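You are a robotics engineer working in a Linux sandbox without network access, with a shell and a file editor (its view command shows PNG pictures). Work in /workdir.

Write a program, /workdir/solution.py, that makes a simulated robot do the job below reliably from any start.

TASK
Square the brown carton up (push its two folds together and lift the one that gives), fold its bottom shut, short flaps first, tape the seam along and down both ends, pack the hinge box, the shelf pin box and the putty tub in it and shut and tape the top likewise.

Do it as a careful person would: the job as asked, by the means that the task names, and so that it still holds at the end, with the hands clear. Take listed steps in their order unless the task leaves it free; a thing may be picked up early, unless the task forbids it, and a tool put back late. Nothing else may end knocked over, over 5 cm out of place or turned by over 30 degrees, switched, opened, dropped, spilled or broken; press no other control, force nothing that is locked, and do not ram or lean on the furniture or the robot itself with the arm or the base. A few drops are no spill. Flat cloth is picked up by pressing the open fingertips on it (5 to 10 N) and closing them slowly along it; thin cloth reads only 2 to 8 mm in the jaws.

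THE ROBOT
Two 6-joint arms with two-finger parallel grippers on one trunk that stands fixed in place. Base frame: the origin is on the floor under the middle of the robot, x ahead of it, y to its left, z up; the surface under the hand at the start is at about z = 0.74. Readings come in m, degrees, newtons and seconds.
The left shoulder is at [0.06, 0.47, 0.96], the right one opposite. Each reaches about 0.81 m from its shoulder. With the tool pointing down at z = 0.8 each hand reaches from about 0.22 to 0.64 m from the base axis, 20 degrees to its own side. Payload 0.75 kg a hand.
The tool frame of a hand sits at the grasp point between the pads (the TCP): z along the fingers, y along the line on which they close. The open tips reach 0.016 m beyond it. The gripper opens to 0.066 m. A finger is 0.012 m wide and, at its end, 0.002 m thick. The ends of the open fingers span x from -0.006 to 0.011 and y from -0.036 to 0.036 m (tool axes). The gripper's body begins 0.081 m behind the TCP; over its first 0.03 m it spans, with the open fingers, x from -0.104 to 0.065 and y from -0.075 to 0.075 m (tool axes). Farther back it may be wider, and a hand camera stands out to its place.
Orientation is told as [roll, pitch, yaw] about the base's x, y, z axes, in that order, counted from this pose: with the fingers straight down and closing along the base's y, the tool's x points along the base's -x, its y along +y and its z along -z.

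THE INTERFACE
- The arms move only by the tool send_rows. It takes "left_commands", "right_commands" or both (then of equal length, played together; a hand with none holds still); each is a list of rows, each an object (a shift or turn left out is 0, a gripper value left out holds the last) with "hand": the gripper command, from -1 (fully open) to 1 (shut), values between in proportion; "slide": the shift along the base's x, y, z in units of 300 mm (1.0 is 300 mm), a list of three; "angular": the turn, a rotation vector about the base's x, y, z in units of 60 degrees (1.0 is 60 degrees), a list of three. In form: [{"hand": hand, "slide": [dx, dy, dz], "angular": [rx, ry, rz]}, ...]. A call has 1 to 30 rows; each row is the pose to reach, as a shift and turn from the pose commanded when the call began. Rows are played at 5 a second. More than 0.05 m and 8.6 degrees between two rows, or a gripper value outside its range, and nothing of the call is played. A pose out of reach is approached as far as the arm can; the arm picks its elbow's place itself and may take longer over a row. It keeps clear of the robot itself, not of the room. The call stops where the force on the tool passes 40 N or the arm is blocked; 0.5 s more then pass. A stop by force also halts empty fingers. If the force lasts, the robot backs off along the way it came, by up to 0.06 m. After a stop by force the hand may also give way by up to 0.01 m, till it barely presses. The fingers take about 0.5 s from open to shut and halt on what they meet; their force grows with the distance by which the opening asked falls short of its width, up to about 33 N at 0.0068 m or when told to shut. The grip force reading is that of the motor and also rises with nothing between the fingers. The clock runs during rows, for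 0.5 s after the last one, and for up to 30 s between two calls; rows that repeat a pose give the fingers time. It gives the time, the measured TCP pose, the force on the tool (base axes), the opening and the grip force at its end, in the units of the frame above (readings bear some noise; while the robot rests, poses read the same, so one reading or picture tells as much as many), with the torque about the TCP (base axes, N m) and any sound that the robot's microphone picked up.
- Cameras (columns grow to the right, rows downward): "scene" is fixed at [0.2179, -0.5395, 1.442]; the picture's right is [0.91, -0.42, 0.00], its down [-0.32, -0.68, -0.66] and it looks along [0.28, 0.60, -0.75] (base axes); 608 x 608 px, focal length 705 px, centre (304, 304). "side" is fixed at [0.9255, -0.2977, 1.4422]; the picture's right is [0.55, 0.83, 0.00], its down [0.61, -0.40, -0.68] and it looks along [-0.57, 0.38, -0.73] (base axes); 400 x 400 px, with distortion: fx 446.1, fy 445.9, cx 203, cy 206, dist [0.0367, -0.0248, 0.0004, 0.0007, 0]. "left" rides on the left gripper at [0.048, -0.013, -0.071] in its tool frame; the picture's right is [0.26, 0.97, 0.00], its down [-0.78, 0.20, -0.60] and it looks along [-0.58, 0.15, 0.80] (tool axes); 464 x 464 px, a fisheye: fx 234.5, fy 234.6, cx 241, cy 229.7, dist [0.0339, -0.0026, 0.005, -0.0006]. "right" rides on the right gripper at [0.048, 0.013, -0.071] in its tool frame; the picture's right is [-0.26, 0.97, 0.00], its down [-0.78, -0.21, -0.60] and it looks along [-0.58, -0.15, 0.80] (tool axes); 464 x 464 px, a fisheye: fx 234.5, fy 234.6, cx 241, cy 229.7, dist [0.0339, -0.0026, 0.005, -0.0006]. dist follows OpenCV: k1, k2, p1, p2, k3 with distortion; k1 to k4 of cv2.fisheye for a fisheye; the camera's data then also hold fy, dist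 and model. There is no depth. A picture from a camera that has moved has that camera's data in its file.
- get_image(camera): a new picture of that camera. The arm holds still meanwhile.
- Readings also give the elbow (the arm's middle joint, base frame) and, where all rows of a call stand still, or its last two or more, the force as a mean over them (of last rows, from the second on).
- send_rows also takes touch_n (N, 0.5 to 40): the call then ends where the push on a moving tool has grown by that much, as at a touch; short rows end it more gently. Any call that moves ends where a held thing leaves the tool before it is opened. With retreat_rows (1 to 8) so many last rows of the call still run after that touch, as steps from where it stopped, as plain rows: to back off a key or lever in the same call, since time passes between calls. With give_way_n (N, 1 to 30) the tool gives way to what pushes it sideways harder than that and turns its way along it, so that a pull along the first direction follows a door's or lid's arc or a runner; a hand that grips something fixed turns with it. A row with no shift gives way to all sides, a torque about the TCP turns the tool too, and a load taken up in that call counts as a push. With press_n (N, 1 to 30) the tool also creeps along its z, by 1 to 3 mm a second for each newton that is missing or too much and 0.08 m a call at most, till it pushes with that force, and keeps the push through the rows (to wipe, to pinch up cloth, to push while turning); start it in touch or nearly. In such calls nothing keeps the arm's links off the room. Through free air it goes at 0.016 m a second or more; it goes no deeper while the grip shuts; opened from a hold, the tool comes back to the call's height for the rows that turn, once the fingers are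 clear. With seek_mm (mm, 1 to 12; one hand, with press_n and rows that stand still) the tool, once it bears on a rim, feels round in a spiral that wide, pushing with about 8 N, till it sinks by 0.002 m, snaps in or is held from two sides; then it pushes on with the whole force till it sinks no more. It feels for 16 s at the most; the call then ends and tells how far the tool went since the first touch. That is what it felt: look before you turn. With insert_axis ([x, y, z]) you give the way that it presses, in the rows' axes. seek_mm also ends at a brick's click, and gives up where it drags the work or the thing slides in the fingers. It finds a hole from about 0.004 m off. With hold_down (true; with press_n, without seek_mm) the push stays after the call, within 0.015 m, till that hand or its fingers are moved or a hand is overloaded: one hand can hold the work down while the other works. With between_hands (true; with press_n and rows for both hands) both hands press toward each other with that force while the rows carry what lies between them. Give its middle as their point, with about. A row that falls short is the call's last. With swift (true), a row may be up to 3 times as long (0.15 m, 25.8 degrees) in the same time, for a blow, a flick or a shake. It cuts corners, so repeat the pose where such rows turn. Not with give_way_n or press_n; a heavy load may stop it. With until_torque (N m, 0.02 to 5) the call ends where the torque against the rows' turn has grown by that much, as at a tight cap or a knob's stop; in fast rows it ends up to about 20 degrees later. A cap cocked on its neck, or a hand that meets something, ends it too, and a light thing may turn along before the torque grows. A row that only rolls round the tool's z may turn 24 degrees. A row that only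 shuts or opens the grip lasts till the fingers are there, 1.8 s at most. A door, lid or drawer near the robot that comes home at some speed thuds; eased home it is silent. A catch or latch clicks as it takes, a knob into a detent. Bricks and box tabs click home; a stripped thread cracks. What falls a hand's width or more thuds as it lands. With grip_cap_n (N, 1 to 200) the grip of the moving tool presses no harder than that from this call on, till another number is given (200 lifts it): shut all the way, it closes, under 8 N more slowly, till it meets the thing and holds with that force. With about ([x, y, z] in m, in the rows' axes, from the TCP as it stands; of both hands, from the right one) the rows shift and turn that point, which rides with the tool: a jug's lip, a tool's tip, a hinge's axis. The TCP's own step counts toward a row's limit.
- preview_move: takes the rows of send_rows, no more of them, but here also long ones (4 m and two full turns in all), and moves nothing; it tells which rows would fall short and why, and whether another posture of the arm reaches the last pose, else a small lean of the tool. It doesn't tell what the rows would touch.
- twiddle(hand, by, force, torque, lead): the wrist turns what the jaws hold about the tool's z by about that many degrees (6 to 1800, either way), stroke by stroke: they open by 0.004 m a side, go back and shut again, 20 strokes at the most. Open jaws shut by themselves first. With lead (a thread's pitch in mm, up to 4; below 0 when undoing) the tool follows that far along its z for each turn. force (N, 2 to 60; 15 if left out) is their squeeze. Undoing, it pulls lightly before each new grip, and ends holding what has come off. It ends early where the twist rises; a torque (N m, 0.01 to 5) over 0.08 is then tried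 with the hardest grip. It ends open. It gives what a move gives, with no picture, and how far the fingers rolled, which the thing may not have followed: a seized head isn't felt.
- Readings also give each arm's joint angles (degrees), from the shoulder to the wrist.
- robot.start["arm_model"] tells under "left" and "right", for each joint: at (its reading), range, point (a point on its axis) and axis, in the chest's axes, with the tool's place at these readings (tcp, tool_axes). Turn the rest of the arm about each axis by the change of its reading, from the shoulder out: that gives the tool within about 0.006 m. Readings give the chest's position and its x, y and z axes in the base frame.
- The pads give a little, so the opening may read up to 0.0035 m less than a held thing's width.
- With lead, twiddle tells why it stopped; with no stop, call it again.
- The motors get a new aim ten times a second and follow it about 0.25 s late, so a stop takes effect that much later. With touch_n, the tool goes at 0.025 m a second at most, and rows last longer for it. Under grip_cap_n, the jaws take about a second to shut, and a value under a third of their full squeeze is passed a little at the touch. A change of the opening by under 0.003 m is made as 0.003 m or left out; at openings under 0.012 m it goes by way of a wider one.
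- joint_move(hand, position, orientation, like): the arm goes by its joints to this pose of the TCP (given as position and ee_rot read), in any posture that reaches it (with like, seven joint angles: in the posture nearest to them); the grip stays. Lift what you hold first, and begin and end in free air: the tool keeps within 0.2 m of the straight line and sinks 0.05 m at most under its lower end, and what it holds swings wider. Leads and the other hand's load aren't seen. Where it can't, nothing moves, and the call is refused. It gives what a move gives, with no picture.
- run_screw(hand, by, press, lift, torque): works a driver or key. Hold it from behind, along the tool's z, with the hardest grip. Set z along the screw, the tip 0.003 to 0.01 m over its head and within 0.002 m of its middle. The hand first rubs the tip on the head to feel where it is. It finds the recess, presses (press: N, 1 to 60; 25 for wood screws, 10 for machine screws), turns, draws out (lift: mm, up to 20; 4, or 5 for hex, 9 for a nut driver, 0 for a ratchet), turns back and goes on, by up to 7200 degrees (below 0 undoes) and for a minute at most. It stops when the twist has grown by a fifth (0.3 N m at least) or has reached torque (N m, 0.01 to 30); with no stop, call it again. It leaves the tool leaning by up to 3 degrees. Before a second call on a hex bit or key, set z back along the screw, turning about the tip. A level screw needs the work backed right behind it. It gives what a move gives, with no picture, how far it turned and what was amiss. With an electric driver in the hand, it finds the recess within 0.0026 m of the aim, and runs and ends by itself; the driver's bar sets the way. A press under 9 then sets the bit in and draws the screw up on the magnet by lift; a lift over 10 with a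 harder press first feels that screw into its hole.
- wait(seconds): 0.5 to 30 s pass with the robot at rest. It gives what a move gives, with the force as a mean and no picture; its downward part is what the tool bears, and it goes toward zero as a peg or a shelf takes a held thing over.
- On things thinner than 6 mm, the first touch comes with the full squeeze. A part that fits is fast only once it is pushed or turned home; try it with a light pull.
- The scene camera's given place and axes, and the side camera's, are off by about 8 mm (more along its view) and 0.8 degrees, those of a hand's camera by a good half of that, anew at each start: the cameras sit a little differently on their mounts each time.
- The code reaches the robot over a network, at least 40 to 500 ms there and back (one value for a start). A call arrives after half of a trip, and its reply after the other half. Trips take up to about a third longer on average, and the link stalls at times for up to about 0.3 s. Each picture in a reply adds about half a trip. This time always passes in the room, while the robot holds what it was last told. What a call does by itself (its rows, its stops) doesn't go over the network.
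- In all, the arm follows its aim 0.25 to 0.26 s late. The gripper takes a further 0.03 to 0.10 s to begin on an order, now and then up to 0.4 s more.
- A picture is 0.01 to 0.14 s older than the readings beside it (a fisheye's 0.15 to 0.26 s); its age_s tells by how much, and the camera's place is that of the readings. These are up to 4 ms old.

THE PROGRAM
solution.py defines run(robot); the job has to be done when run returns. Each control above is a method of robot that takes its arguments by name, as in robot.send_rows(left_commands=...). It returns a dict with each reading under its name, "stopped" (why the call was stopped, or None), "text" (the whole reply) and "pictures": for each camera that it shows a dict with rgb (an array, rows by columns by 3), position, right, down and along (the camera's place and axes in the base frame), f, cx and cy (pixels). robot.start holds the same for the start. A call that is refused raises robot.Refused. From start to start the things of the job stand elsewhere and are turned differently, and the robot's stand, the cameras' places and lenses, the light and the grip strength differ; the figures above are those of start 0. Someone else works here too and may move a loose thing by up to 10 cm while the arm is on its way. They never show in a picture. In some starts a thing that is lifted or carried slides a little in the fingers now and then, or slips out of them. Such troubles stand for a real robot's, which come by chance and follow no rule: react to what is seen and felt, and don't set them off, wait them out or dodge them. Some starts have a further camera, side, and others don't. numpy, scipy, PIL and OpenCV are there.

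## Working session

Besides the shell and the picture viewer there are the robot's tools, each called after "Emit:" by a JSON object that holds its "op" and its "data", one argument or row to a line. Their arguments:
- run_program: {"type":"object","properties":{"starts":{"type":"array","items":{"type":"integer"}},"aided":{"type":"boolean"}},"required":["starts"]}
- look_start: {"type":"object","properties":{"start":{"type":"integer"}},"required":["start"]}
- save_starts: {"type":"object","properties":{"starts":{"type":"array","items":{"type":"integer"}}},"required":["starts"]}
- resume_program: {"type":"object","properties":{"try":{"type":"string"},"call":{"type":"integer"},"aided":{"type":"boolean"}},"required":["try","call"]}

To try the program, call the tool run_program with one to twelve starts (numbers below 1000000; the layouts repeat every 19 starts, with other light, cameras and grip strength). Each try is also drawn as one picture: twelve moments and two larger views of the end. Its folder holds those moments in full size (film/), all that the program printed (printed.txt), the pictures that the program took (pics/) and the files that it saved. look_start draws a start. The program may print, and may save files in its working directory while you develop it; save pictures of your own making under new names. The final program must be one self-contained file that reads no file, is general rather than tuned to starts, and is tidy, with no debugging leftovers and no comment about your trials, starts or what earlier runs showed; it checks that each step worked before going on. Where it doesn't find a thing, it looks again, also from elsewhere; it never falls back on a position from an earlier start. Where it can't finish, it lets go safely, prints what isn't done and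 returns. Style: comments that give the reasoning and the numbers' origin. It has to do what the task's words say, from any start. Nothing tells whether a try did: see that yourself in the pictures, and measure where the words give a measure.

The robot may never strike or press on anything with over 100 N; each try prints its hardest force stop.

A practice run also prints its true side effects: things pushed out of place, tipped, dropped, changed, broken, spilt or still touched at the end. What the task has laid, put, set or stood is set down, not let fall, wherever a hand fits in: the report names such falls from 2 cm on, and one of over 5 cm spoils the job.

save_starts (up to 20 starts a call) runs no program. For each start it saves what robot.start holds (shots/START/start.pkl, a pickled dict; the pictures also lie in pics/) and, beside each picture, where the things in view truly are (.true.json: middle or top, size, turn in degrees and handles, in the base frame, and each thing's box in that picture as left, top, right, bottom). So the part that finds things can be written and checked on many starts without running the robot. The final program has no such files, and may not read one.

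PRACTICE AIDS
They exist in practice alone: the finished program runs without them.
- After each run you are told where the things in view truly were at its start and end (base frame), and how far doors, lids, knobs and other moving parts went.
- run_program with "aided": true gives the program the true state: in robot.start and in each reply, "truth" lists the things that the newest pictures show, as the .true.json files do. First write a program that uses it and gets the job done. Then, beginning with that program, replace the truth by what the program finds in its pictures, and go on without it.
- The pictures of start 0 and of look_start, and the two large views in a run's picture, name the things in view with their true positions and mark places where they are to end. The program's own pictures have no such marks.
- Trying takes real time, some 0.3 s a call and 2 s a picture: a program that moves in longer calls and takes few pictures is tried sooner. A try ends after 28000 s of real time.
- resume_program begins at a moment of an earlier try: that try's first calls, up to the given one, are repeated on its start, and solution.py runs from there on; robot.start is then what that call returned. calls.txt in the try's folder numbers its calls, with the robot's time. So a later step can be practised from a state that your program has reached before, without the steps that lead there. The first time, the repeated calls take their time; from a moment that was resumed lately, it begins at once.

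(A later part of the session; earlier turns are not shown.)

Emit:
{"op": "run_program", "data": {
  "starts": [16,20,21,22,24,25,26,23],
  "aided": true
}}

```text
start 16: the program ran to its end; ended at 1257 s after 715 calls; force stops 0; side effects: none; picture: runs/067_start16/film.png
truly, at the start (base frame, m): brown carton middle [0.364, -0.082, 0.742], turned 90.0 degrees; hinge box middle [0.361, 0.431, 0.77], turned 73.0 degrees; brown carton inside top [0.409, -0.082, 0.818], turned 90.0 degrees; shelf pin box middle [0.448, 0.41, 0.767], turned 81.0 degrees; putty tub middle [0.531, 0.389, 0.772], turned 76.0 degrees; brown carton back top flap middle [0.274, 0.067, 0.751], turned to 0.0 degrees (shut 90.0, open 0.0); brown carton front top flap middle [0.275, -0.083, 0.742], turned to 0.0 degrees (shut 90.0, open 0.0); returns board middle [0.443, 0.411, 0.746], turned 76.0 degrees; brown carton back wall middle [0.363, 0.068, 0.751], turned to 178.0 degrees (shut 90.0, open 0.0); brown carton left top flap middle [0.279, -0.118, 0.748], turned to 0.0 degrees (shut 90.0, open 0.0); brown carton right top flap middle [0.278, 0.102, 0.744], turned to -0.0 degrees (shut 90.0, open 0.0); brown carton left wall middle [0.364, -0.117, 0.748], turned to 2.0 degrees (shut 90.0, open 0.0); brown carton right wall middle [0.363, 0.103, 0.744], turned to 2.0 degrees (shut 90.0, open 0.0); brown carton back bottom flap middle [0.452, 0.069, 0.751], turned to 0.0 degrees (shut 90.0, open 0.0); brown carton front bottom flap middle [0.453, -0.081, 0.742], turned to 0.0 degrees (shut 90.0, open 0.0); brown carton left bottom flap middle [0.449, -0.116, 0.748], turned to 0.0 degrees (shut 90.0, open 0.0)
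truly, at the end (base frame, m): brown carton middle [0.32, -0.067, 0.792], turned 133.0 degrees; hinge box middle [0.344, 0.036, 0.765], turned -133.0 degrees; brown carton inside top [0.376, -0.015, 0.748], turned 133.0 degrees; shelf pin box middle [0.39, -0.003, 0.758], turned -137.0 degrees; putty tub middle [0.436, -0.048, 0.767], turned -177.0 degrees; brown carton back top flap middle [0.407, 0.021, 0.867], turned to 50.8 degrees (shut 90.0, open 0.0); brown carton front top flap middle [0.342, -0.047, 0.867], turned to 51.8 degrees (shut 90.0, open 0.0); brown carton left top flap middle [0.423, -0.068, 0.84], turned to 88.7 degrees (shut 90.0, open 0.0); brown carton right top flap middle [0.325, 0.042, 0.84], turned to 88.7 degrees (shut 90.0, open 0.0); red tape gun middle [0.394, -0.426, 0.789], turned 23.0 degrees; brown carton left wall middle [0.45, -0.095, 0.792], turned to 87.6 degrees (shut 90.0, open 0.0); brown carton right wall middle [0.299, 0.069, 0.792], turned to 87.6 degrees (shut 90.0, open 0.0); brown carton back wall middle [0.429, 0.041, 0.792], turned to 92.4 degrees (shut 90.0, open 0.0); brown carton left bottom flap middle [0.423, -0.068, 0.745], turned to 89.7 degrees (shut 90.0, open 0.0); brown carton right bottom flap middle [0.325, 0.042, 0.745], turned to 89.7 degrees (shut 90.0, open 0.0); brown carton front bottom flap middle [0.348, -0.042, 0.742], turned to 90.0 degrees (shut 90.0, open 0.0)
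truly, parts that move: brown carton back top flap turns from 90 (shut) to 0 (open) degrees: 0 at the start, -1.9 to 88.9 on the way, 50.8 at the end; brown carton front top flap turns from 90 (shut) to 0 (open) degrees: 0 at the start, -0.2 to 90 on the way, 51.8 at the end; brown carton back wall turns from 90 (shut) to 0 (open) degrees: 178 at the start, 45.8 to 178 on the way, 92.4 at the end; brown carton left top flap turns from 90 (shut) to 0 (open) degrees: 0 at the start, 0 to 101.2 on the way, 88.7 at the end; brown carton right top flap turns from 90 (shut) to 0 (open) degrees: -0 at the start, -0 to 95.1 on the way, 88.7 at the end; brown carton left wall turns from 90 (shut) to 0 (open) degrees: 2 at the start, 2 to 134.2 on the way, 87.6 at the end; brown carton right wall turns from 90 (shut) to 0 (open) degrees: 2 at the start, 2 to 89.7 on the way, 87.6 at the end; brown carton back bottom flap turns from 90 (shut) to 0 (open) degrees: 0 at the start, -0.6 to 90.3 on the way, 90 at the end
[713] PRINT Gave up, as the tape gun cannot be taken up. Not done: tape the top

start 20: the program ran to its end; ended at 879 s after 420 calls; force stops 0; side effects: none; picture: runs/067_start20/film.png
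truly, at the start (base frame, m): brown carton middle [0.38, -0.045, 0.742], turned 90.0 degrees; hinge box middle [0.431, 0.383, 0.77], turned -88.0 degrees; brown carton inside top [0.425, -0.045, 0.818], turned 90.0 degrees; shelf pin box middle [0.341, 0.374, 0.767], turned -80.0 degrees; putty tub middle [0.257, 0.366, 0.772], turned -84.0 degrees; returns board middle [0.346, 0.374, 0.746], turned -84.0 degrees; brown carton right wall middle [0.38, 0.14, 0.744], turned to 2.0 degrees (shut 90.0, open 0.0); brown carton right top flap middle [0.295, 0.14, 0.744], turned to -0.0 degrees (shut 90.0, open 0.0); brown carton back wall middle [0.38, 0.105, 0.751], turned to 178.0 degrees (shut 90.0, open 0.0); brown carton back top flap middle [0.291, 0.105, 0.751], turned to 0.0 degrees (shut 90.0, open 0.0); brown carton back bottom flap middle [0.469, 0.105, 0.751], turned to 0.0 degrees (shut 90.0, open 0.0); brown carton front top flap middle [0.291, -0.045, 0.742], turned to 0.0 degrees (shut 90.0, open 0.0); brown carton left top flap middle [0.295, -0.08, 0.748], turned to 0.0 degrees (shut 90.0, open 0.0); brown carton left wall middle [0.38, -0.08, 0.748], turned to 2.0 degrees (shut 90.0, open 0.0); brown carton left bottom flap middle [0.465, -0.08, 0.748], turned to 0.0 degrees (shut 90.0, open 0.0); brown carton front bottom flap middle [0.469, -0.045, 0.742], turned to 0.0 degrees (shut 90.0, open 0.0)
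truly, at the end (base frame, m): brown carton middle [0.323, -0.067, 0.792], turned 133.0 degrees; hinge box middle [0.353, 0.039, 0.765], turned 48.0 degrees; brown carton inside top [0.379, -0.014, 0.748], turned 133.0 degrees; shelf pin box middle [0.398, 0.001, 0.758], turned 43.0 degrees; putty tub middle [0.45, -0.044, 0.767], turned 26.0 degrees; brown carton right top flap middle [0.328, 0.04, 0.839], turned to 89.9 degrees (shut 90.0, open 0.0); brown carton right wall middle [0.302, 0.067, 0.792], turned to 89.9 degrees (shut 90.0, open 0.0); red tape gun middle [0.396, -0.263, 0.769], turned 7.0 degrees; brown carton left top flap middle [0.43, -0.067, 0.839], turned to 89.9 degrees (shut 90.0, open 0.0); brown carton left wall middle [0.456, -0.095, 0.792], turned to 89.9 degrees (shut 90.0, open 0.0); brown carton back top flap middle [0.407, 0.013, 0.843], turned to 90.2 degrees (shut 90.0, open 0.0); brown carton front top flap middle [0.351, -0.04, 0.843], turned to 90.0 degrees (shut 90.0, open 0.0); brown carton back wall middle [0.435, 0.039, 0.792], turned to 90.1 degrees (shut 90.0, open 0.0); returns board middle [0.346, 0.374, 0.746], turned -84.0 degrees; brown carton left bottom flap middle [0.43, -0.067, 0.745], turned to 89.7 degrees (shut 90.0, open 0.0); brown carton back bottom flap middle [0.407, 0.013, 0.742], turned to 90.0 degrees (shut 90.0, open 0.0)
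truly, parts that move: brown carton right wall turns from 90 (shut) to 0 (open) degrees: 2 at the start, 2 to 90.9 on the way, 89.9 at the end; brown carton right top flap turns from 90 (shut) to 0 (open) degrees: -0 at the start, -0 to 97.6 on the way, 89.9 at the end; brown carton back wall turns from 90 (shut) to 0 (open) degrees: 178 at the start, 46.1 to 178 on the way, 90.1 at the end; brown carton back top flap turns from 90 (shut) to 0 (open) degrees: 0 at the start, -3.2 to 90.3 on the way, 90.2 at the end; brown carton back bottom flap turns from 90 (shut) to 0 (open) degrees: 0 at the start, 0 to 90.1 on the way, 90 at the end; brown carton front top flap turns from 90 (shut) to 0 (open) degrees: 0 at the start, -0.6 to 90 on the way, 90 at the end; brown carton left top flap turns from 90 (shut) to 0 (open) degrees: 0 at the start, 0 to 100.6 on the way, 89.9 at the end; brown carton left wall turns from 90 (shut) to 0 (open) degrees: 2 at the start, 2 to 133.9 on the way, 89.9 at the end
[418] PRINT Done: tape the top

start 21: the program ran to its end; ended at 175 s after 105 calls; force stops 0; side effects: none; picture: runs/067_start21/film.png
truly, at the start (base frame, m): hinge box middle [0.448, 0.367, 0.77], turned -98.0 degrees; brown carton inside top [0.425, -0.045, 0.818], turned 90.0 degrees; shelf pin box middle [0.358, 0.373, 0.767], turned -90.0 degrees; putty tub middle [0.274, 0.379, 0.772], turned -94.0 degrees; brown carton left top flap middle [0.295, -0.08, 0.748], turned to 0.0 degrees (shut 90.0, open 0.0); brown carton front top flap middle [0.291, -0.045, 0.742], turned to 0.0 degrees (shut 90.0, open 0.0); brown carton back top flap middle [0.291, 0.105, 0.751], turned to 0.0 degrees (shut 90.0, open 0.0); brown carton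 left wall middle [0.38, -0.08, 0.748], turned to 2.0 degrees (shut 90.0, open 0.0); returns board middle [0.363, 0.373, 0.746], turned -94.0 degrees; brown carton back wall middle [0.38, 0.105, 0.751], turned to 178.0 degrees (shut 90.0, open 0.0); brown carton right top flap middle [0.295, 0.14, 0.744], turned to -0.0 degrees (shut 90.0, open 0.0); brown carton right wall middle [0.38, 0.14, 0.744], turned to 2.0 degrees (shut 90.0, open 0.0); brown carton left bottom flap middle [0.465, -0.08, 0.748], turned to 0.0 degrees (shut 90.0, open 0.0); brown carton front bottom flap middle [0.469, -0.045, 0.742], turned to 0.0 degrees (shut 90.0, open 0.0); brown carton back bottom flap middle [0.469, 0.105, 0.751], turned to 0.0 degrees (shut 90.0, open 0.0); brown carton right bottom flap middle [0.465, 0.14, 0.744], turned to -0.0 degrees (shut 90.0, open 0.0)
truly, at the end (base frame, m): brown carton middle [0.391, 0.137, 0.866], turned -172.0 degrees; hinge box middle [0.448, 0.367, 0.77], turned -98.0 degrees; brown carton inside top [0.402, 0.061, 0.911], turned -172.0 degrees; shelf pin box middle [0.358, 0.373, 0.767], turned -90.0 degrees; putty tub middle [0.274, 0.379, 0.772], turned -94.0 degrees; brown carton front bottom flap middle [0.391, 0.136, 0.955], turned to 0.8 degrees (shut 90.0, open 0.0); brown carton back bottom flap middle [0.305, 0.011, 0.955], turned to 0.8 degrees (shut 90.0, open 0.0); red tape gun middle [0.36, -0.261, 0.769], turned 8.0 degrees; brown carton left bottom flap middle [0.458, 0.089, 0.951], turned to 0.4 degrees (shut 90.0, open 0.0); returns board middle [0.363, 0.373, 0.746], turned -94.0 degrees; brown carton back wall middle [0.305, 0.01, 0.866], turned to 133.5 degrees (shut 90.0, open 0.0); brown carton right bottom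 flap middle [0.238, 0.059, 0.951], turned to 0.2 degrees (shut 90.0, open 0.0); brown carton left wall middle [0.458, 0.089, 0.866], turned to 46.5 degrees (shut 90.0, open 0.0); brown carton front top flap middle [0.391, 0.137, 0.778], turned to 0.4 degrees (shut 90.0, open 0.0); brown carton right wall middle [0.238, 0.058, 0.866], turned to 46.5 degrees (shut 90.0, open 0.0); brown carton back top flap middle [0.305, 0.01, 0.778], turned to -0.1 degrees (shut 90.0, open 0.0)
truly, parts that move: brown carton left top flap turns from 90 (shut) to 0 (open) degrees: 0 at the start, 0 to 0 on the way, 0 at the end; brown carton front top flap turns from 90 (shut) to 0 (open) degrees: 0 at the start, 0 to 0.8 on the way, 0.4 at the end; brown carton back top flap turns from 90 (shut) to 0 (open) degrees: 0 at the start, -0.1 to 0.1 on the way, -0.1 at the end; brown carton left wall turns from 90 (shut) to 0 (open) degrees: 2 at the start, 2 to 133.8 on the way, 46.5 at the end; brown carton back wall turns from 90 (shut) to 0 (open) degrees: 178 at the start, 46.2 to 178 on the way, 133.5 at the end; brown carton right top flap turns from 90 (shut) to 0 (open) degrees: -0 at the start, -0 to -0 on the way, -0 at the end; brown carton right wall turns from 90 (shut) to 0 (open) degrees: 2 at the start, 2 to 88.7 on the way, 46.5 at the end; brown carton left bottom flap turns from 90 (shut) to 0 (open) degrees: 0 at the start, 0 to 0.5 on the way, 0.4 at the end
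[103] PRINT Gave up, as the carton is not to be made out. Not done: fold the bottom shut; tape the bottom; pack the hinge box; pack the shelf pin box; pack the putty tub; fold the top shut; tape the top

start 22: the program ran to its end; ended at 1067 s after 513 calls; force stops 1, the hardest at 49 N; side effects: none; picture: runs/067_start22/film.png
truly, at the start (base frame, m): hinge box middle [0.467, 0.405, 0.77], turned -76.0 degrees; brown carton inside top [0.395, -0.079, 0.818], turned 83.0 degrees; shelf pin box middle [0.381, 0.378, 0.767], turned -68.0 degrees; putty tub middle [0.3, 0.353, 0.772], turned -73.0 degrees; brown carton left wall middle [0.346, -0.109, 0.748], turned to 2.0 degrees (shut 90.0, open 0.0); brown carton left top flap middle [0.262, -0.099, 0.748], turned to 0.0 degrees (shut 90.0, open 0.0); brown carton front top flap middle [0.262, -0.064, 0.742], turned to 0.0 degrees (shut 90.0, open 0.0); brown carton left bottom flap middle [0.43, -0.119, 0.748], turned to 0.0 degrees (shut 90.0, open 0.0); brown carton front bottom flap middle [0.438, -0.084, 0.742], turned to 0.0 degrees (shut 90.0, open 0.0); brown carton back wall middle [0.368, 0.075, 0.751], turned to 178.0 degrees (shut 90.0, open 0.0); brown carton back top flap middle [0.279, 0.085, 0.751], turned to 0.0 degrees (shut 90.0, open 0.0); brown carton back bottom flap middle [0.456, 0.064, 0.751], turned to 0.0 degrees (shut 90.0, open 0.0); brown carton right wall middle [0.372, 0.11, 0.744], turned to 2.0 degrees (shut 90.0, open 0.0); brown carton right top flap middle [0.287, 0.119, 0.744], turned to -0.0 degrees (shut 90.0, open 0.0); brown carton right bottom flap middle [0.456, 0.1, 0.744], turned to -0.0 degrees (shut 90.0, open 0.0); returns board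 middle [0.386, 0.38, 0.746], turned -73.0 degrees
truly, at the end (base frame, m): brown carton middle [0.325, -0.064, 0.792], turned 135.0 degrees; hinge box middle [0.346, 0.049, 0.765], turned 48.0 degrees; brown carton inside top [0.38, -0.01, 0.748], turned 135.0 degrees; shelf pin box middle [0.393, 0.005, 0.758], turned 45.0 degrees; putty tub middle [0.443, -0.043, 0.767], turned 35.0 degrees; brown carton right top flap middle [0.328, 0.042, 0.839], turned to 89.9 degrees (shut 90.0, open 0.0); brown carton right wall middle [0.301, 0.069, 0.792], turned to 89.9 degrees (shut 90.0, open 0.0); brown carton left top flap middle [0.432, -0.062, 0.839], turned to 89.9 degrees (shut 90.0, open 0.0); red tape gun middle [0.384, -0.3, 0.769], turned 9.0 degrees; brown carton left wall middle [0.459, -0.089, 0.792], turned to 89.9 degrees (shut 90.0, open 0.0); brown carton back top flap middle [0.407, 0.017, 0.843], turned to 90.0 degrees (shut 90.0, open 0.0); brown carton front top flap middle [0.352, -0.037, 0.843], turned to 90.2 degrees (shut 90.0, open 0.0); brown carton back wall middle [0.434, 0.044, 0.792], turned to 90.1 degrees (shut 90.0, open 0.0); brown carton left bottom flap middle [0.432, -0.062, 0.745], turned to 89.7 degrees (shut 90.0, open 0.0); brown carton back bottom flap middle [0.407, 0.017, 0.742], turned to 90.0 degrees (shut 90.0, open 0.0); returns board middle [0.386, 0.38, 0.746], turned -73.0 degrees
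truly, parts that move: brown carton left wall turns from 90 (shut) to 0 (open) degrees: 2 at the start, 2 to 134.6 on the way, 89.9 at the end; brown carton left top flap turns from 90 (shut) to 0 (open) degrees: 0 at the start, 0 to 100.4 on the way, 89.9 at the end; brown carton front top flap turns from 90 (shut) to 0 (open) degrees: 0 at the start, -0.1 to 90.3 on the way, 90.2 at the end; brown carton left bottom flap turns from 90 (shut) to 0 (open) degrees: 0 at the start, 0 to 101.2 on the way, 89.7 at the end; brown carton front bottom flap turns from 90 (shut) to 0 (open) degrees: 0 at the start, 0 to 90.3 on the way, 90 at the end; brown carton back wall turns from 90 (shut) to 0 (open) degrees: 178 at the start, 45.4 to 178 on the way, 90.1 at the end; brown carton back top flap turns from 90 (shut) to 0 (open) degrees: 0 at the start, 0 to 90 on the way, 90 at the end; brown carton back bottom flap turns from 90 (shut) to 0 (open) degrees: 0 at the start, 0 to 90.3 on the way, 90 at the end
[511] PRINT Done: tape the top

start 24: the program ran to its end; ended at 1238 s after 586 calls; force stops 0; side effects: none; picture: runs/067_start24/film.png
truly, at the start (base frame, m): brown carton middle [0.35, -0.128, 0.742], turned 87.0 degrees; hinge box middle [0.45, 0.321, 0.77], turned -87.0 degrees; brown carton inside top [0.395, -0.131, 0.818], turned 87.0 degrees; shelf pin box middle [0.361, 0.31, 0.767], turned -79.0 degrees; putty tub middle [0.276, 0.3, 0.772], turned -83.0 degrees; brown carton right top flap middle [0.276, 0.062, 0.744], turned to -0.0 degrees (shut 90.0, open 0.0); brown carton right wall middle [0.361, 0.057, 0.744], turned to 2.0 degrees (shut 90.0, open 0.0); brown carton back wall middle [0.359, 0.022, 0.751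], turned to 178.0 degrees (shut 90.0, open 0.0); brown carton back top flap middle [0.27, 0.027, 0.751], turned to 0.0 degrees (shut 90.0, open 0.0); brown carton right bottom flap middle [0.446, 0.052, 0.744], turned to -0.0 degrees (shut 90.0, open 0.0); brown carton back bottom flap middle [0.448, 0.016, 0.751], turned to 0.0 degrees (shut 90.0, open 0.0); brown carton front top flap middle [0.262, -0.123, 0.742], turned to 0.0 degrees (shut 90.0, open 0.0); brown carton left top flap middle [0.263, -0.158, 0.748], turned to 0.0 degrees (shut 90.0, open 0.0); returns board middle [0.365, 0.311, 0.746], turned -83.0 degrees; brown carton left wall middle [0.348, -0.163, 0.748], turned to 2.0 degrees (shut 90.0, open 0.0); brown carton left bottom flap middle [0.433, -0.168, 0.748], turned to 0.0 degrees (shut 90.0, open 0.0)
truly, at the end (base frame, m): brown carton middle [0.43, 0.04, 0.866], turned 137.0 degrees; hinge box middle [0.45, 0.321, 0.77], turned -87.0 degrees; brown carton inside top [0.378, -0.017, 0.911], turned 137.0 degrees; shelf pin box middle [0.361, 0.31, 0.767], turned -79.0 degrees; putty tub middle [0.276, 0.3, 0.772], turned -83.0 degrees; brown carton back bottom flap middle [0.352, -0.045, 0.917], turned to 89.9 degrees (shut 90.0, open 0.0); brown carton front bottom flap middle [0.404, 0.012, 0.917], turned to 89.9 degrees (shut 90.0, open 0.0); brown carton right bottom flap middle [0.324, 0.033, 0.913], turned to 89.7 degrees (shut 90.0, open 0.0); brown carton left bottom flap middle [0.432, -0.067, 0.913], turned to 89.7 degrees (shut 90.0, open 0.0); brown carton right wall middle [0.296, 0.059, 0.866], turned to 90.0 degrees (shut 90.0, open 0.0); brown carton back wall middle [0.326, -0.073, 0.866], turned to 90.0 degrees (shut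 90.0, open 0.0); brown carton left wall middle [0.46, -0.093, 0.866], turned to 90.0 degrees (shut 90.0, open 0.0); brown carton right top flap middle [0.296, 0.059, 0.782], turned to -0.0 degrees (shut 90.0, open 0.0); brown carton back top flap middle [0.327, -0.072, 0.778], turned to 1.8 degrees (shut 90.0, open 0.0); brown carton front top flap middle [0.43, 0.04, 0.778], turned to -0.1 degrees (shut 90.0, open 0.0); brown carton left top flap middle [0.459, -0.092, 0.782], turned to 1.2 degrees (shut 90.0, open 0.0)
truly, parts that move: brown carton right top flap turns from 90 (shut) to 0 (open) degrees: -0 at the start, -0 to -0 on the way, -0 at the end; brown carton right wall turns from 90 (shut) to 0 (open) degrees: 2 at the start, 2 to 134.5 on the way, 90 at the end; brown carton back wall turns from 90 (shut) to 0 (open) degrees: 178 at the start, 45.5 to 178 on the way, 90 at the end; brown carton back top flap turns from 90 (shut) to 0 (open) degrees: 0 at the start, 0 to 1.9 on the way, 1.8 at the end; brown carton right bottom flap turns from 90 (shut) to 0 (open) degrees: -0 at the start, -0 to 97.8 on the way, 89.7 at the end; brown carton back bottom flap turns from 90 (shut) to 0 (open) degrees: 0 at the start, -1.4 to 90.3 on the way, 89.9 at the end; brown carton front top flap turns from 90 (shut) to 0 (open) degrees: 0 at the start, -0.6 to 4.6 on the way, -0.1 at the end; brown carton left top flap turns from 90 (shut) to 0 (open) degrees: 0 at the start, 0 to 1.2 on the way, 1.2 at the end
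[584] PRINT Gave up, as stopped in row 1 (right hand): the held thing left the tool; the commanded pose is now the measured one. Not done: tape the bottom; pack the hinge box; pack the shelf pin box; pack the putty tub; fold the top shut; tape the top

start 25: the program ran to its end; ended at 826 s after 440 calls; force stops 0; side effects: none; picture: runs/067_start25/film.png
truly, at the start (base frame, m): hinge box middle [0.482, 0.405, 0.77], turned -76.0 degrees; brown carton inside top [0.425, -0.045, 0.818], turned 90.0 degrees; shelf pin box middle [0.396, 0.378, 0.767], turned -68.0 degrees; putty tub middle [0.315, 0.353, 0.772], turned -73.0 degrees; brown carton left top flap middle [0.295, -0.08, 0.748], turned to 0.0 degrees (shut 90.0, open 0.0); brown carton front top flap middle [0.291, -0.045, 0.742], turned to 0.0 degrees (shut 90.0, open 0.0); brown carton left wall middle [0.38, -0.08, 0.748], turned to 2.0 degrees (shut 90.0, open 0.0); returns board middle [0.401, 0.38, 0.746], turned -73.0 degrees; brown carton back top flap middle [0.291, 0.105, 0.751], turned to 0.0 degrees (shut 90.0, open 0.0); brown carton back wall middle [0.38, 0.105, 0.751], turned to 178.0 degrees (shut 90.0, open 0.0); brown carton left bottom flap middle [0.465, -0.08, 0.748], turned to 0.0 degrees (shut 90.0, open 0.0); brown carton front bottom flap middle [0.469, -0.045, 0.742], turned to 0.0 degrees (shut 90.0, open 0.0); brown carton right top flap middle [0.295, 0.14, 0.744], turned to -0.0 degrees (shut 90.0, open 0.0); brown carton back bottom flap middle [0.469, 0.105, 0.751], turned to 0.0 degrees (shut 90.0, open 0.0); red tape gun middle [0.391, -0.272, 0.769], turned 4.0 degrees
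truly, at the end (base frame, m): brown carton middle [0.326, -0.064, 0.792], turned 132.0 degrees; hinge box middle [0.357, 0.041, 0.765], turned 48.0 degrees; brown carton inside top [0.383, -0.013, 0.748], turned 132.0 degrees; shelf pin box middle [0.4, 0.001, 0.758], turned 43.0 degrees; putty tub middle [0.452, -0.044, 0.767], turned 33.0 degrees; brown carton right top flap middle [0.333, 0.042, 0.839], turned to 89.9 degrees (shut 90.0, open 0.0); brown carton right wall middle [0.308, 0.07, 0.792], turned to 89.9 degrees (shut 90.0, open 0.0); red tape gun middle [0.399, -0.274, 0.769], turned 5.0 degrees; brown carton left top flap middle [0.433, -0.067, 0.839], turned to 89.9 degrees (shut 90.0, open 0.0); brown carton left wall middle [0.458, -0.095, 0.792], turned to 89.9 degrees (shut 90.0, open 0.0); brown carton back top flap middle [0.411, 0.014, 0.843], turned to 90.2 degrees (shut 90.0, open 0.0); brown carton front top flap middle [0.354, -0.039, 0.843], turned to 90.2 degrees (shut 90.0, open 0.0); brown carton back wall middle [0.44, 0.039, 0.792], turned to 90.1 degrees (shut 90.0, open 0.0); brown carton left bottom flap middle [0.433, -0.067, 0.745], turned to 89.7 degrees (shut 90.0, open 0.0); brown carton back bottom flap middle [0.411, 0.014, 0.742], turned to 90.0 degrees (shut 90.0, open 0.0); returns board middle [0.401, 0.38, 0.746], turned -73.0 degrees
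truly, parts that move: brown carton left top flap turns from 90 (shut) to 0 (open) degrees: 0 at the start, 0 to 100.7 on the way, 89.9 at the end; brown carton front top flap turns from 90 (shut) to 0 (open) degrees: 0 at the start, -0.4 to 90.3 on the way, 90.2 at the end; brown carton left wall turns from 90 (shut) to 0 (open) degrees: 2 at the start, 2 to 134.5 on the way, 89.9 at the end; brown carton back top flap turns from 90 (shut) to 0 (open) degrees: 0 at the start, -3.2 to 90.3 on the way, 90.2 at the end; brown carton back wall turns from 90 (shut) to 0 (open) degrees: 178 at the start, 45.5 to 178 on the way, 90.1 at the end; brown carton left bottom flap turns from 90 (shut) to 0 (open) degrees: 0 at the start, 0 to 101.2 on the way, 89.7 at the end; brown carton front bottom flap turns from 90 (shut) to 0 (open) degrees: 0 at the start, -1.5 to 90.3 on the way, 90 at the end; brown carton right top flap turns from 90 (shut) to 0 (open) degrees: -0 at the start, -0 to 97.9 on the way, 89.9 at the end
[438] PRINT Done: tape the top

start 26: the program ran to its end; ended at 887 s after 435 calls; force stops 0; side effects: none; picture: runs/067_start26/film.png
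truly, at the start (base frame, m): brown carton middle [0.38, -0.145, 0.742], turned 90.0 degrees; hinge box middle [0.563, 0.33, 0.77], turned -91.0 degrees; brown carton inside top [0.425, -0.145, 0.818], turned 90.0 degrees; shelf pin box middle [0.474, 0.327, 0.767], turned -83.0 degrees; putty tub middle [0.389, 0.323, 0.772], turned -88.0 degrees; brown carton back wall middle [0.38, 0.005, 0.751], turned to 178.0 degrees (shut 90.0, open 0.0); brown carton front top flap middle [0.291, -0.145, 0.742], turned to 0.0 degrees (shut 90.0, open 0.0); brown carton back top flap middle [0.291, 0.005, 0.751], turned to 0.0 degrees (shut 90.0, open 0.0); brown carton left wall middle [0.38, -0.18, 0.748], turned to 2.0 degrees (shut 90.0, open 0.0); brown carton left top flap middle [0.295, -0.18, 0.748], turned to 0.0 degrees (shut 90.0, open 0.0); brown carton right top flap middle [0.295, 0.04, 0.744], turned to -0.0 degrees (shut 90.0, open 0.0); brown carton front bottom flap middle [0.469, -0.145, 0.742], turned to 0.0 degrees (shut 90.0, open 0.0); brown carton back bottom flap middle [0.469, 0.005, 0.751], turned to 0.0 degrees (shut 90.0, open 0.0); brown carton left bottom flap middle [0.465, -0.18, 0.748], turned to 0.0 degrees (shut 90.0, open 0.0); returns board middle [0.479, 0.327, 0.746], turned -88.0 degrees; carton leaflet middle [0.7, -0.067, 0.873], turned -89.0 degrees
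truly, at the end (base frame, m): brown carton middle [0.325, -0.064, 0.792], turned 133.0 degrees; hinge box middle [0.352, 0.052, 0.765], turned 47.0 degrees; brown carton inside top [0.381, -0.012, 0.748], turned 133.0 degrees; putty tub middle [0.448, -0.036, 0.767], turned 18.0 degrees; brown carton right top flap middle [0.331, 0.043, 0.839], turned to 89.9 degrees (shut 90.0, open 0.0); brown carton right wall middle [0.305, 0.071, 0.792], turned to 89.9 degrees (shut 90.0, open 0.0); brown carton left top flap middle [0.431, -0.066, 0.839], turned to 89.9 degrees (shut 90.0, open 0.0); red tape gun middle [0.454, -0.394, 0.769], turned 15.0 degrees; brown carton left wall middle [0.457, -0.093, 0.792], turned to 89.9 degrees (shut 90.0, open 0.0); brown carton back top flap middle [0.41, 0.015, 0.843], turned to 90.2 degrees (shut 90.0, open 0.0); brown carton front top flap middle [0.353, -0.038, 0.843], turned to 90.2 degrees (shut 90.0, open 0.0); carton leaflet middle [0.7, -0.067, 0.873], turned -89.0 degrees; brown carton back wall middle [0.438, 0.041, 0.792], turned to 90.1 degrees (shut 90.0, open 0.0); brown carton left bottom flap middle [0.431, -0.066, 0.745], turned to 89.7 degrees (shut 90.0, open 0.0); brown carton back bottom flap middle [0.41, 0.015, 0.742], turned to 90.0 degrees (shut 90.0, open 0.0); brown carton front bottom flap middle [0.353, -0.038, 0.742], turned to 90.0 degrees (shut 90.0, open 0.0)
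truly, parts that move: brown carton back wall turns from 90 (shut) to 0 (open) degrees: 178 at the start, 45 to 178 on the way, 90.1 at the end; brown carton front top flap turns from 90 (shut) to 0 (open) degrees: 0 at the start, -0.7 to 90.3 on the way, 90.2 at the end; brown carton back top flap turns from 90 (shut) to 0 (open) degrees: 0 at the start, -2.9 to 90.3 on the way, 90.2 at the end; brown carton left wall turns from 90 (shut) to 0 (open) degrees: 2 at the start, 2 to 135 on the way, 89.9 at the end; brown carton left top flap turns from 90 (shut) to 0 (open) degrees: 0 at the start, 0 to 100.9 on the way, 89.9 at the end; brown carton right top flap turns from 90 (shut) to 0 (open) degrees: -0 at the start, -0 to 98.2 on the way, 89.9 at the end; brown carton front bottom flap turns from 90 (shut) to 0 (open) degrees: 0 at the start, -1.5 to 90.3 on the way, 90 at the end; brown carton back bottom flap turns from 90 (shut) to 0 (open) degrees: 0 at the start, -1.5 to 90.3 on the way, 90 at the end
[433] PRINT Done: tape the top

start 23: the program ran to its end; ended at 845 s after 425 calls; force stops 0; side effects: none; picture: runs/067_start23/film.png
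truly, at the start (base frame, m): brown carton middle [0.38, -0.045, 0.742], turned 90.0 degrees; hinge box middle [0.352, 0.355, 0.77], turned 107.0 degrees; brown carton inside top [0.425, -0.045, 0.818], turned 90.0 degrees; shelf pin box middle [0.436, 0.388, 0.767], turned 115.0 degrees; putty tub middle [0.515, 0.418, 0.772], turned 111.0 degrees; returns board middle [0.431, 0.386, 0.746], turned 111.0 degrees; brown carton left top flap middle [0.295, -0.08, 0.748], turned to 0.0 degrees (shut 90.0, open 0.0); brown carton front top flap middle [0.291, -0.045, 0.742], turned to 0.0 degrees (shut 90.0, open 0.0); brown carton left wall middle [0.38, -0.08, 0.748], turned to 2.0 degrees (shut 90.0, open 0.0); brown carton back top flap middle [0.291, 0.105, 0.751], turned to 0.0 degrees (shut 90.0, open 0.0); brown carton back wall middle [0.38, 0.105, 0.751], turned to 178.0 degrees (shut 90.0, open 0.0); brown carton left bottom flap middle [0.465, -0.08, 0.748], turned to 0.0 degrees (shut 90.0, open 0.0); brown carton front bottom flap middle [0.469, -0.045, 0.742], turned to 0.0 degrees (shut 90.0, open 0.0); brown carton right top flap middle [0.295, 0.14, 0.744], turned to -0.0 degrees (shut 90.0, open 0.0); brown carton right wall middle [0.38, 0.14, 0.744], turned to 2.0 degrees (shut 90.0, open 0.0); brown carton back bottom flap middle [0.469, 0.105, 0.751], turned to 0.0 degrees (shut 90.0, open 0.0)
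truly, at the end (base frame, m): brown carton middle [0.324, -0.065, 0.792], turned 132.0 degrees; hinge box middle [0.355, 0.042, 0.765], turned -134.0 degrees; brown carton inside top [0.38, -0.013, 0.748], turned 132.0 degrees; shelf pin box middle [0.403, 0.004, 0.758], turned -137.0 degrees; putty tub middle [0.449, -0.048, 0.767], turned -147.0 degrees; brown carton right top flap middle [0.331, 0.042, 0.839], turned to 89.9 degrees (shut 90.0, open 0.0); brown carton right wall middle [0.305, 0.07, 0.792], turned to 89.9 degrees (shut 90.0, open 0.0); red tape gun middle [0.393, -0.304, 0.769], turned 17.0 degrees; brown carton left top flap middle [0.43, -0.067, 0.839], turned to 89.9 degrees (shut 90.0, open 0.0); brown carton left wall middle [0.456, -0.096, 0.792], turned to 89.9 degrees (shut 90.0, open 0.0); brown carton back top flap middle [0.409, 0.013, 0.843], turned to 90.2 degrees (shut 90.0, open 0.0); brown carton front top flap middle [0.352, -0.039, 0.843], turned to 90.2 degrees (shut 90.0, open 0.0); brown carton back wall middle [0.437, 0.039, 0.792], turned to 90.1 degrees (shut 90.0, open 0.0); brown carton left bottom flap middle [0.43, -0.067, 0.745], turned to 89.7 degrees (shut 90.0, open 0.0); brown carton back bottom flap middle [0.409, 0.013, 0.742], turned to 90.0 degrees (shut 90.0, open 0.0); brown carton front bottom flap middle [0.352, -0.039, 0.742], turned to 90.0 degrees (shut 90.0, open 0.0)
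truly, parts that move: brown carton left top flap turns from 90 (shut) to 0 (open) degrees: 0 at the start, 0 to 100.4 on the way, 89.9 at the end; brown carton front top flap turns from 90 (shut) to 0 (open) degrees: 0 at the start, -0.2 to 90.3 on the way, 90.2 at the end; brown carton left wall turns from 90 (shut) to 0 (open) degrees: 2 at the start, 2 to 135 on the way, 89.9 at the end; brown carton back top flap turns from 90 (shut) to 0 (open) degrees: 0 at the start, -3 to 90.3 on the way, 90.2 at the end; brown carton back wall turns from 90 (shut) to 0 (open) degrees: 178 at the start, 45 to 178 on the way, 90.1 at the end; brown carton left bottom flap turns from 90 (shut) to 0 (open) degrees: 0 at the start, 0 to 100.8 on the way, 89.7 at the end; brown carton front bottom flap turns from 90 (shut) to 0 (open) degrees: 0 at the start, 0 to 90.3 on the way, 90 at the end; brown carton right top flap turns from 90 (shut) to 0 (open) degrees: -0 at the start, -0 to 97.6 on the way, 89.9 at the end
[423] PRINT Done: tape the top
```

```bash
cd /workdir && cp -r src src_067 && cat runs/067_start21/log.txt | cut -c1-200; echo; cat lg2.py; python3 lg2.py 067 | cut -c1-170 | head -120
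```

```text
[22] flat (385 -42) 0 lying s0 l0 w2 err(5 3 0) (-2 -0 0 4 -0 1) (0 0 -0 1 -1 -1)
[25] find_gun:6 (402 -242) 9 r0/1 q0.85 err(9 6 -0)
[28] find_good:3 hinge box (451 370 788) q0.90 err(3 3 0)
[31] find_good:3 shelf pin box (359 374 782) q0.90 err(1 1 0)
[34] find_good:3 putty tub (273 380 792) q0.72 err(-1 1 0)
[38] square_up:2 (386 -42) 1 lying s0 l0 w1 err(6 3 1) q0.82 W=2
[69] square_up:6 (374 120) -0 lying s0 l0 w90 err(3 4 -0) q0.74 
[69] PRINT Done: square the carton up
[77] shift:17 (374 65) -0 lying s0 l0 w87 err(3 0 -0) q0.75 W=86
[86] tip_over:16 (379 65) 1  s5 l0 w90 err(5 3 1) q0.54 W=84
[95] fold_shut:15 (356 86) -40  s0 l5 w90 err(8 13 42) q0.23 W=46
[99] fold_shut:15 (357 88) -42  s0 l5 w90 err(9 15 40) q0.25 W=46
[103] fold_shut:15 (353 79) -42  s0 l5 w90 err(5 6 40) q0.24 W=46
[103] PRINT Gave up, as the carton is not to be made out. Not done: fold the bottom shut; tape the bottom; pack the hinge box; pack the shelf pin box; pack the putty tub; fold the top shut; tape the t

"""python3 lg2.py RUN : only anomalies"""
import sys,re,glob
for D in sorted(glob.glob('runs/'+sys.argv[1]+'*')):
    out=[]; L=open(D+'/log.txt').read().splitlines(); n={}
    for l in L:
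        q=re.search(r' q(-?[\d.]+)',l); e=re.search(r'err\(([^)]*)\)',l); e=[abs(float(x)) for x in e[1].split()] if e else [0,0,0]
        k=l.split()[1].split(':')[0]; n[k]=n.get(k,0)+1
        if k in('roll','flat') or 'Done:' in l or 'BARE []' in l or 'Backing off: stopped' in l: continue
        if k=='packed' and not re.search(r'\)t[1-9]',l): continue
        if k=='check' and float(l.split()[-1])>(.35 if 'tape' in l else .52): continue
        if 'gun moved' in l and float(q[1])>.2 and max(e)<9: continue
        if q and float(q[1])>.52 and max(e[:2])<13 and (e[2]<4 or 'find_good' in l): continue
        out.append(l[:125])
    print('==',D[5:],L[-1][:70],*[f'{k}×{n.get(k,0)}' for k,v in dict(square_up=2,shift=4,tip_over=3,fold_shut=6,seal=2,pick_up=3).items() if n.get(k,0)!=v])
    for l in out[:int((sys.argv[2:]+[12])[0])]: print('  ',l)
== 067_start16 [713] PRINT Gave up, as the tape gun cannot be taken up. Not done: tap seal×3 pick_up×4
   [146] MOVED red tape gun (387 -293 769) (342 -251 769) t 0 seal:9<job:8
   [146] STOP seal:9<job:8 stopped in row 15 (right hand): the held thing left the tool; the commanded pose is now the measured
   [166] find_gun:6 (382 -254) -58 r0/1 q0.88 err(-53 -10 -0)
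   [333] MOVED shelf pin box (448 410 767) (355 438 767) t 0 pause:1<pick_up:2
   [334] PRINT Backing off: the shelf pin box is no longer where it was seen
   [468] MOVED red tape gun (439 -364 898) (492 -457 767) t 174 tape:2<seal:11
   [468] STOP tape:2<seal:11 stopped in row 16 (right hand): the held thing left the tool; the commanded pose is now the measure
   [479] find_gun:6 (609 -539) -55 r0/1 q0.26 err(273 -241 -11)
   [482] find_gun:6 (612 -553) -55 r0/1 q0.37 err(275 -256 -11)
   [485] find_gun:6 (700 -591) -36 r0/1 q0.39 err(403 -283 -11)
   [488] find_gun:6 (556 -495) -66 r0/1 q0.12 err(197 -197 -11)
   [488] find_gun:9 (473 -428) 148 r2/4 q0.48 err(4 -4 -11)
== 067_start20 [418] PRINT Done: tape the top
   [157]     tape:5 gun moved (-3 -0 14) q0.52 err(-1 0 9)
   [235] MOVED hinge box (431 383 770) (428 380 770) t 0 pick_up:1<pack:11
   [236] MOVED hinge box (428 380 770) (411 360 770) t 0 pause:1<pick_up:2
== 067_start21 [103] PRINT Gave up, as the carton is not to be made out. Not done: fo shift×1 tip_over×1 fold_shut×3 seal×0 pick_up×0
   [95] fold_shut:15 (356 86) -40  s0 l5 w90 err(8 13 42) q0.23 W=46
   [99] fold_shut:15 (357 88) -42  s0 l5 w90 err(9 15 40) q0.25 W=46
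   [103] fold_shut:15 (353 79) -42  s0 l5 w90 err(5 6 40) q0.24 W=46
   [103] PRINT Gave up, as the carton is not to be made out. Not done: fold the bottom shut; tape the bottom; pack the hinge box
== 067_start22 [511] PRINT Done: tape the top shift×6 fold_shut×8 pick_up×4
   [246] STOP pick_up:13<pack:11 stopped in row 6 (left hand): the held thing left the tool; the commanded pose is now the measu
   [374] STOP crease_long_flaps:3<fold_shut:14 stopped in row 23 (left hand): the force on the tool passed its limit at 49 N (th
== 067_start23 [423] PRINT Done: tape the top
== 067_start24 [584] PRINT Gave up, as stopped in row 1 (right hand): the held thing  shift×3 tip_over×1 fold_shut×3 seal×6 pick_up×0
   [185] STOP lay_gun_down:11<seal:13 stopped in row 15 (right hand): the arm was blocked; the commanded pose is now the measure
   [186] STOP lay_gun_down:11<seal:13 stopped in row 6 (right hand): the arm was blocked; the commanded pose is now the measured
   [187] STOP lay_gun_down:11<seal:13 stopped in row 7 (right hand): the arm was blocked; the commanded pose is now the measured
   [218]     tape:5 gun moved (-1 0 13) q0.11 err(2 -3 -7)
   [229]     tape_up_first_end:5 gun moved (6 -0 13) q0.05 err(2 -4 -5)
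   [278]   offset take_gun:16 8
   [295] find_gun:6 (448 -308) 15 r0/1 q0.77 err(1 14 0)
   [380]     tape:5 gun moved (-0 -0 20) q0.39 err(1 -5 11)
   [583] STOP tape_up_first_end:1<tape:8 stopped in row 7 (right hand): the held thing left the tool; the commanded pose is now 
   [584] STOP lift_off:10<seal:12 stopped in row 1 (right hand): the held thing left the tool; the commanded pose is now the mea
   [584] PRINT Gave up, as stopped in row 1 (right hand): the held thing left the tool; the commanded pose is now the measured o
== 067_start25 [438] PRINT Done: tape the top
   [93] tip_over:16 (385 59) 1  s0 l0 w90 err(-4 -2 0) q0.50 W=84
== 067_start26 [433] PRINT Done: tape the top shift×6
```

```bash
cd /workdir && cat calls.py cpos.py hp.py; python3 calls.py 067_start21 78 95; python3 hp.py 067_start21 84-95
```

```text
from dev import *
D=sorted(glob.glob('/workdir/runs/'+sys.argv[1]+'*'))[-1]; lo,hi=map(int,sys.argv[2:4]); keys=sys.argv[4:]
def mm(v): return '(' + ' '.join(f'{a * 1000:.0f}' for a in v) + ')'
for c in pickle.load(open(D+'/calls.pkl','rb')):
    if lo<=c['n']<=hi:
        r=c['rep']; T={t['name'].replace('brown carton ',''):t for t in r.get('truth') or []}; o=[]
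        for h in HANDS:
            a=Arm(h); a.__dict__.update(c['arms'][h]); a.read(r); o.append(h[0].upper()+mm(a.pose.p)+'e'+mm(a.pose.p-a.aim.p)+'F'+mm(a.force/1000)+f'w{a.width*1000:.0f}')
        print(c['n'],*o,*[k[:9]+'='+(f"{t['now']:.0f}" if 'now' in t else mm(t['centre'])+f"y{t['yaw']:.0f}t{t['tilt']}") for k,t in sorted(T.items()) if any(q in k for q in keys)],r.get('heard') or '',r.get('stopped') or '')
from dev import *
D=sorted(glob.glob('/workdir/runs/'+sys.argv[1]+'*'))[-1]; lo,hi=map(int,sys.argv[2:4]); last=None
for c in pickle.load(open(D+'/calls.pkl','rb')):
    if lo<=c['n']<=hi:
        T={t['name'].replace('brown carton ',''):t for t in c['rep'].get('truth') or []}
        try: w=np.mean([T[k]['centre'] for k in ('left wall','right wall')],0); y=T['brown carton']['yaw']-90
        except KeyError: continue
        s=f"({w[0]*1000:.0f} {w[1]*1000:.0f} {w[2]*1000:.0f}) {y:.0f}"
        if s!=last: print(c['n'],c['where'][:40],s)
        last=s
"""python3 hp.py RUN[_startN] tagpart[/cam] | n | lo-hi ... [F] -> v/a.png of upper-middle crops (F=full)"""
from dev import *
full='F' in sys.argv; ims=[]
for D,p in pics(sys.argv[1]):
    for a in sys.argv[2:]:
        t,_,c=a.partition('/'); r=t.split('-')
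        if (int(r[0])<=p['n']<=int(r[-1]) if r[0].isdigit() else t in p['tag']) and p['cam'].startswith(c):
            i=np.asarray(p['data']['rgb'])[...,::-1]; ims.append((i if full else i[0:260,100:360],f"{D[9:]} {p['n']} {p['tag'][:14]} {p['cam'][0]}"))
s=400 if len(ims)<=8 else 266 if len(ims)<=24 else 200
tile([cv2.putText(cv2.resize(i,(s,s),interpolation=cv2.INTER_AREA),t,(3,14),0,.45,(0,255,255)) for i,t in ims],min(1600//s,len(ims)))
78 L(418 187 818)e(0 -1 -0)F(-3 1 4)w0 R(417 -58 819)e(1 0 0)F(-4 -1 4)w0  
79 L(418 178 818)e(0 -1 -1)F(-4 6 3)w0 R(416 -48 819)e(-0 1 0)F(-5 -7 5)w0  
80 L(375 177 921)e(-1 -1 -1)F(-0 3 2)w0 R(374 -47 923)e(-2 1 1)F(-0 -2 2)w0  
81 L(376 186 913)e(-0 -1 -1)F(4 -2 -4)w0 R(375 -57 911)e(-1 -0 -3)F(5 3 -5)w0  
82 L(377 218 1013)e(1 0 1)F(0 -0 -3)w0 R(375 -89 1011)e(-1 -0 -1)F(1 0 -3)w0  
83 L(389 256 1069)e(-1 1 -1)F(-4 1 -3)w66 R(389 -126 1070)e(-1 -0 0)F(-5 -3 -2)w66  
84 L(389 256 1070)e(-1 1 -0)F(-5 1 -2)w66 R(390 -126 1070)e(0 -1 0)F(-4 -3 -2)w66  
87 L(394 208 937)e(-0 1 1)F(0 -1 2)w66 R(399 -76 936)e(-0 1 -1)F(0 0 2)w66  
88 L(394 207 937)e(-0 -0 1)F(1 2 2)w66 R(399 -76 936)e(-0 0 -1)F(-0 0 2)w66  
89 L(402 150 908)e(0 5 -3)F(-4 5 -1)w66 R(410 -21 906)e(5 -7 -5)F(-3 -9 -0)w66  
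90 L(403 149 908)e(1 4 -3)F(-3 4 1)w66 R(410 -21 906)e(5 -7 -5)F(-3 -6 -0)w66  
91 L(394 214 970)e(-2 1 1)F(5 -3 -2)w66 R(400 -82 967)e(-1 -0 -2)F(5 5 0)w66  
92 L(389 257 1070)e(-1 2 -0)F(-5 1 -2)w66 R(390 -126 1070)e(0 -1 -0)F(-5 -3 -2)w66  
93 L(390 257 1070)e(-0 2 -0)F(-5 1 -2)w66 R(390 -126 1070)e(0 -1 -0)F(-5 -3 -2)w66  
```

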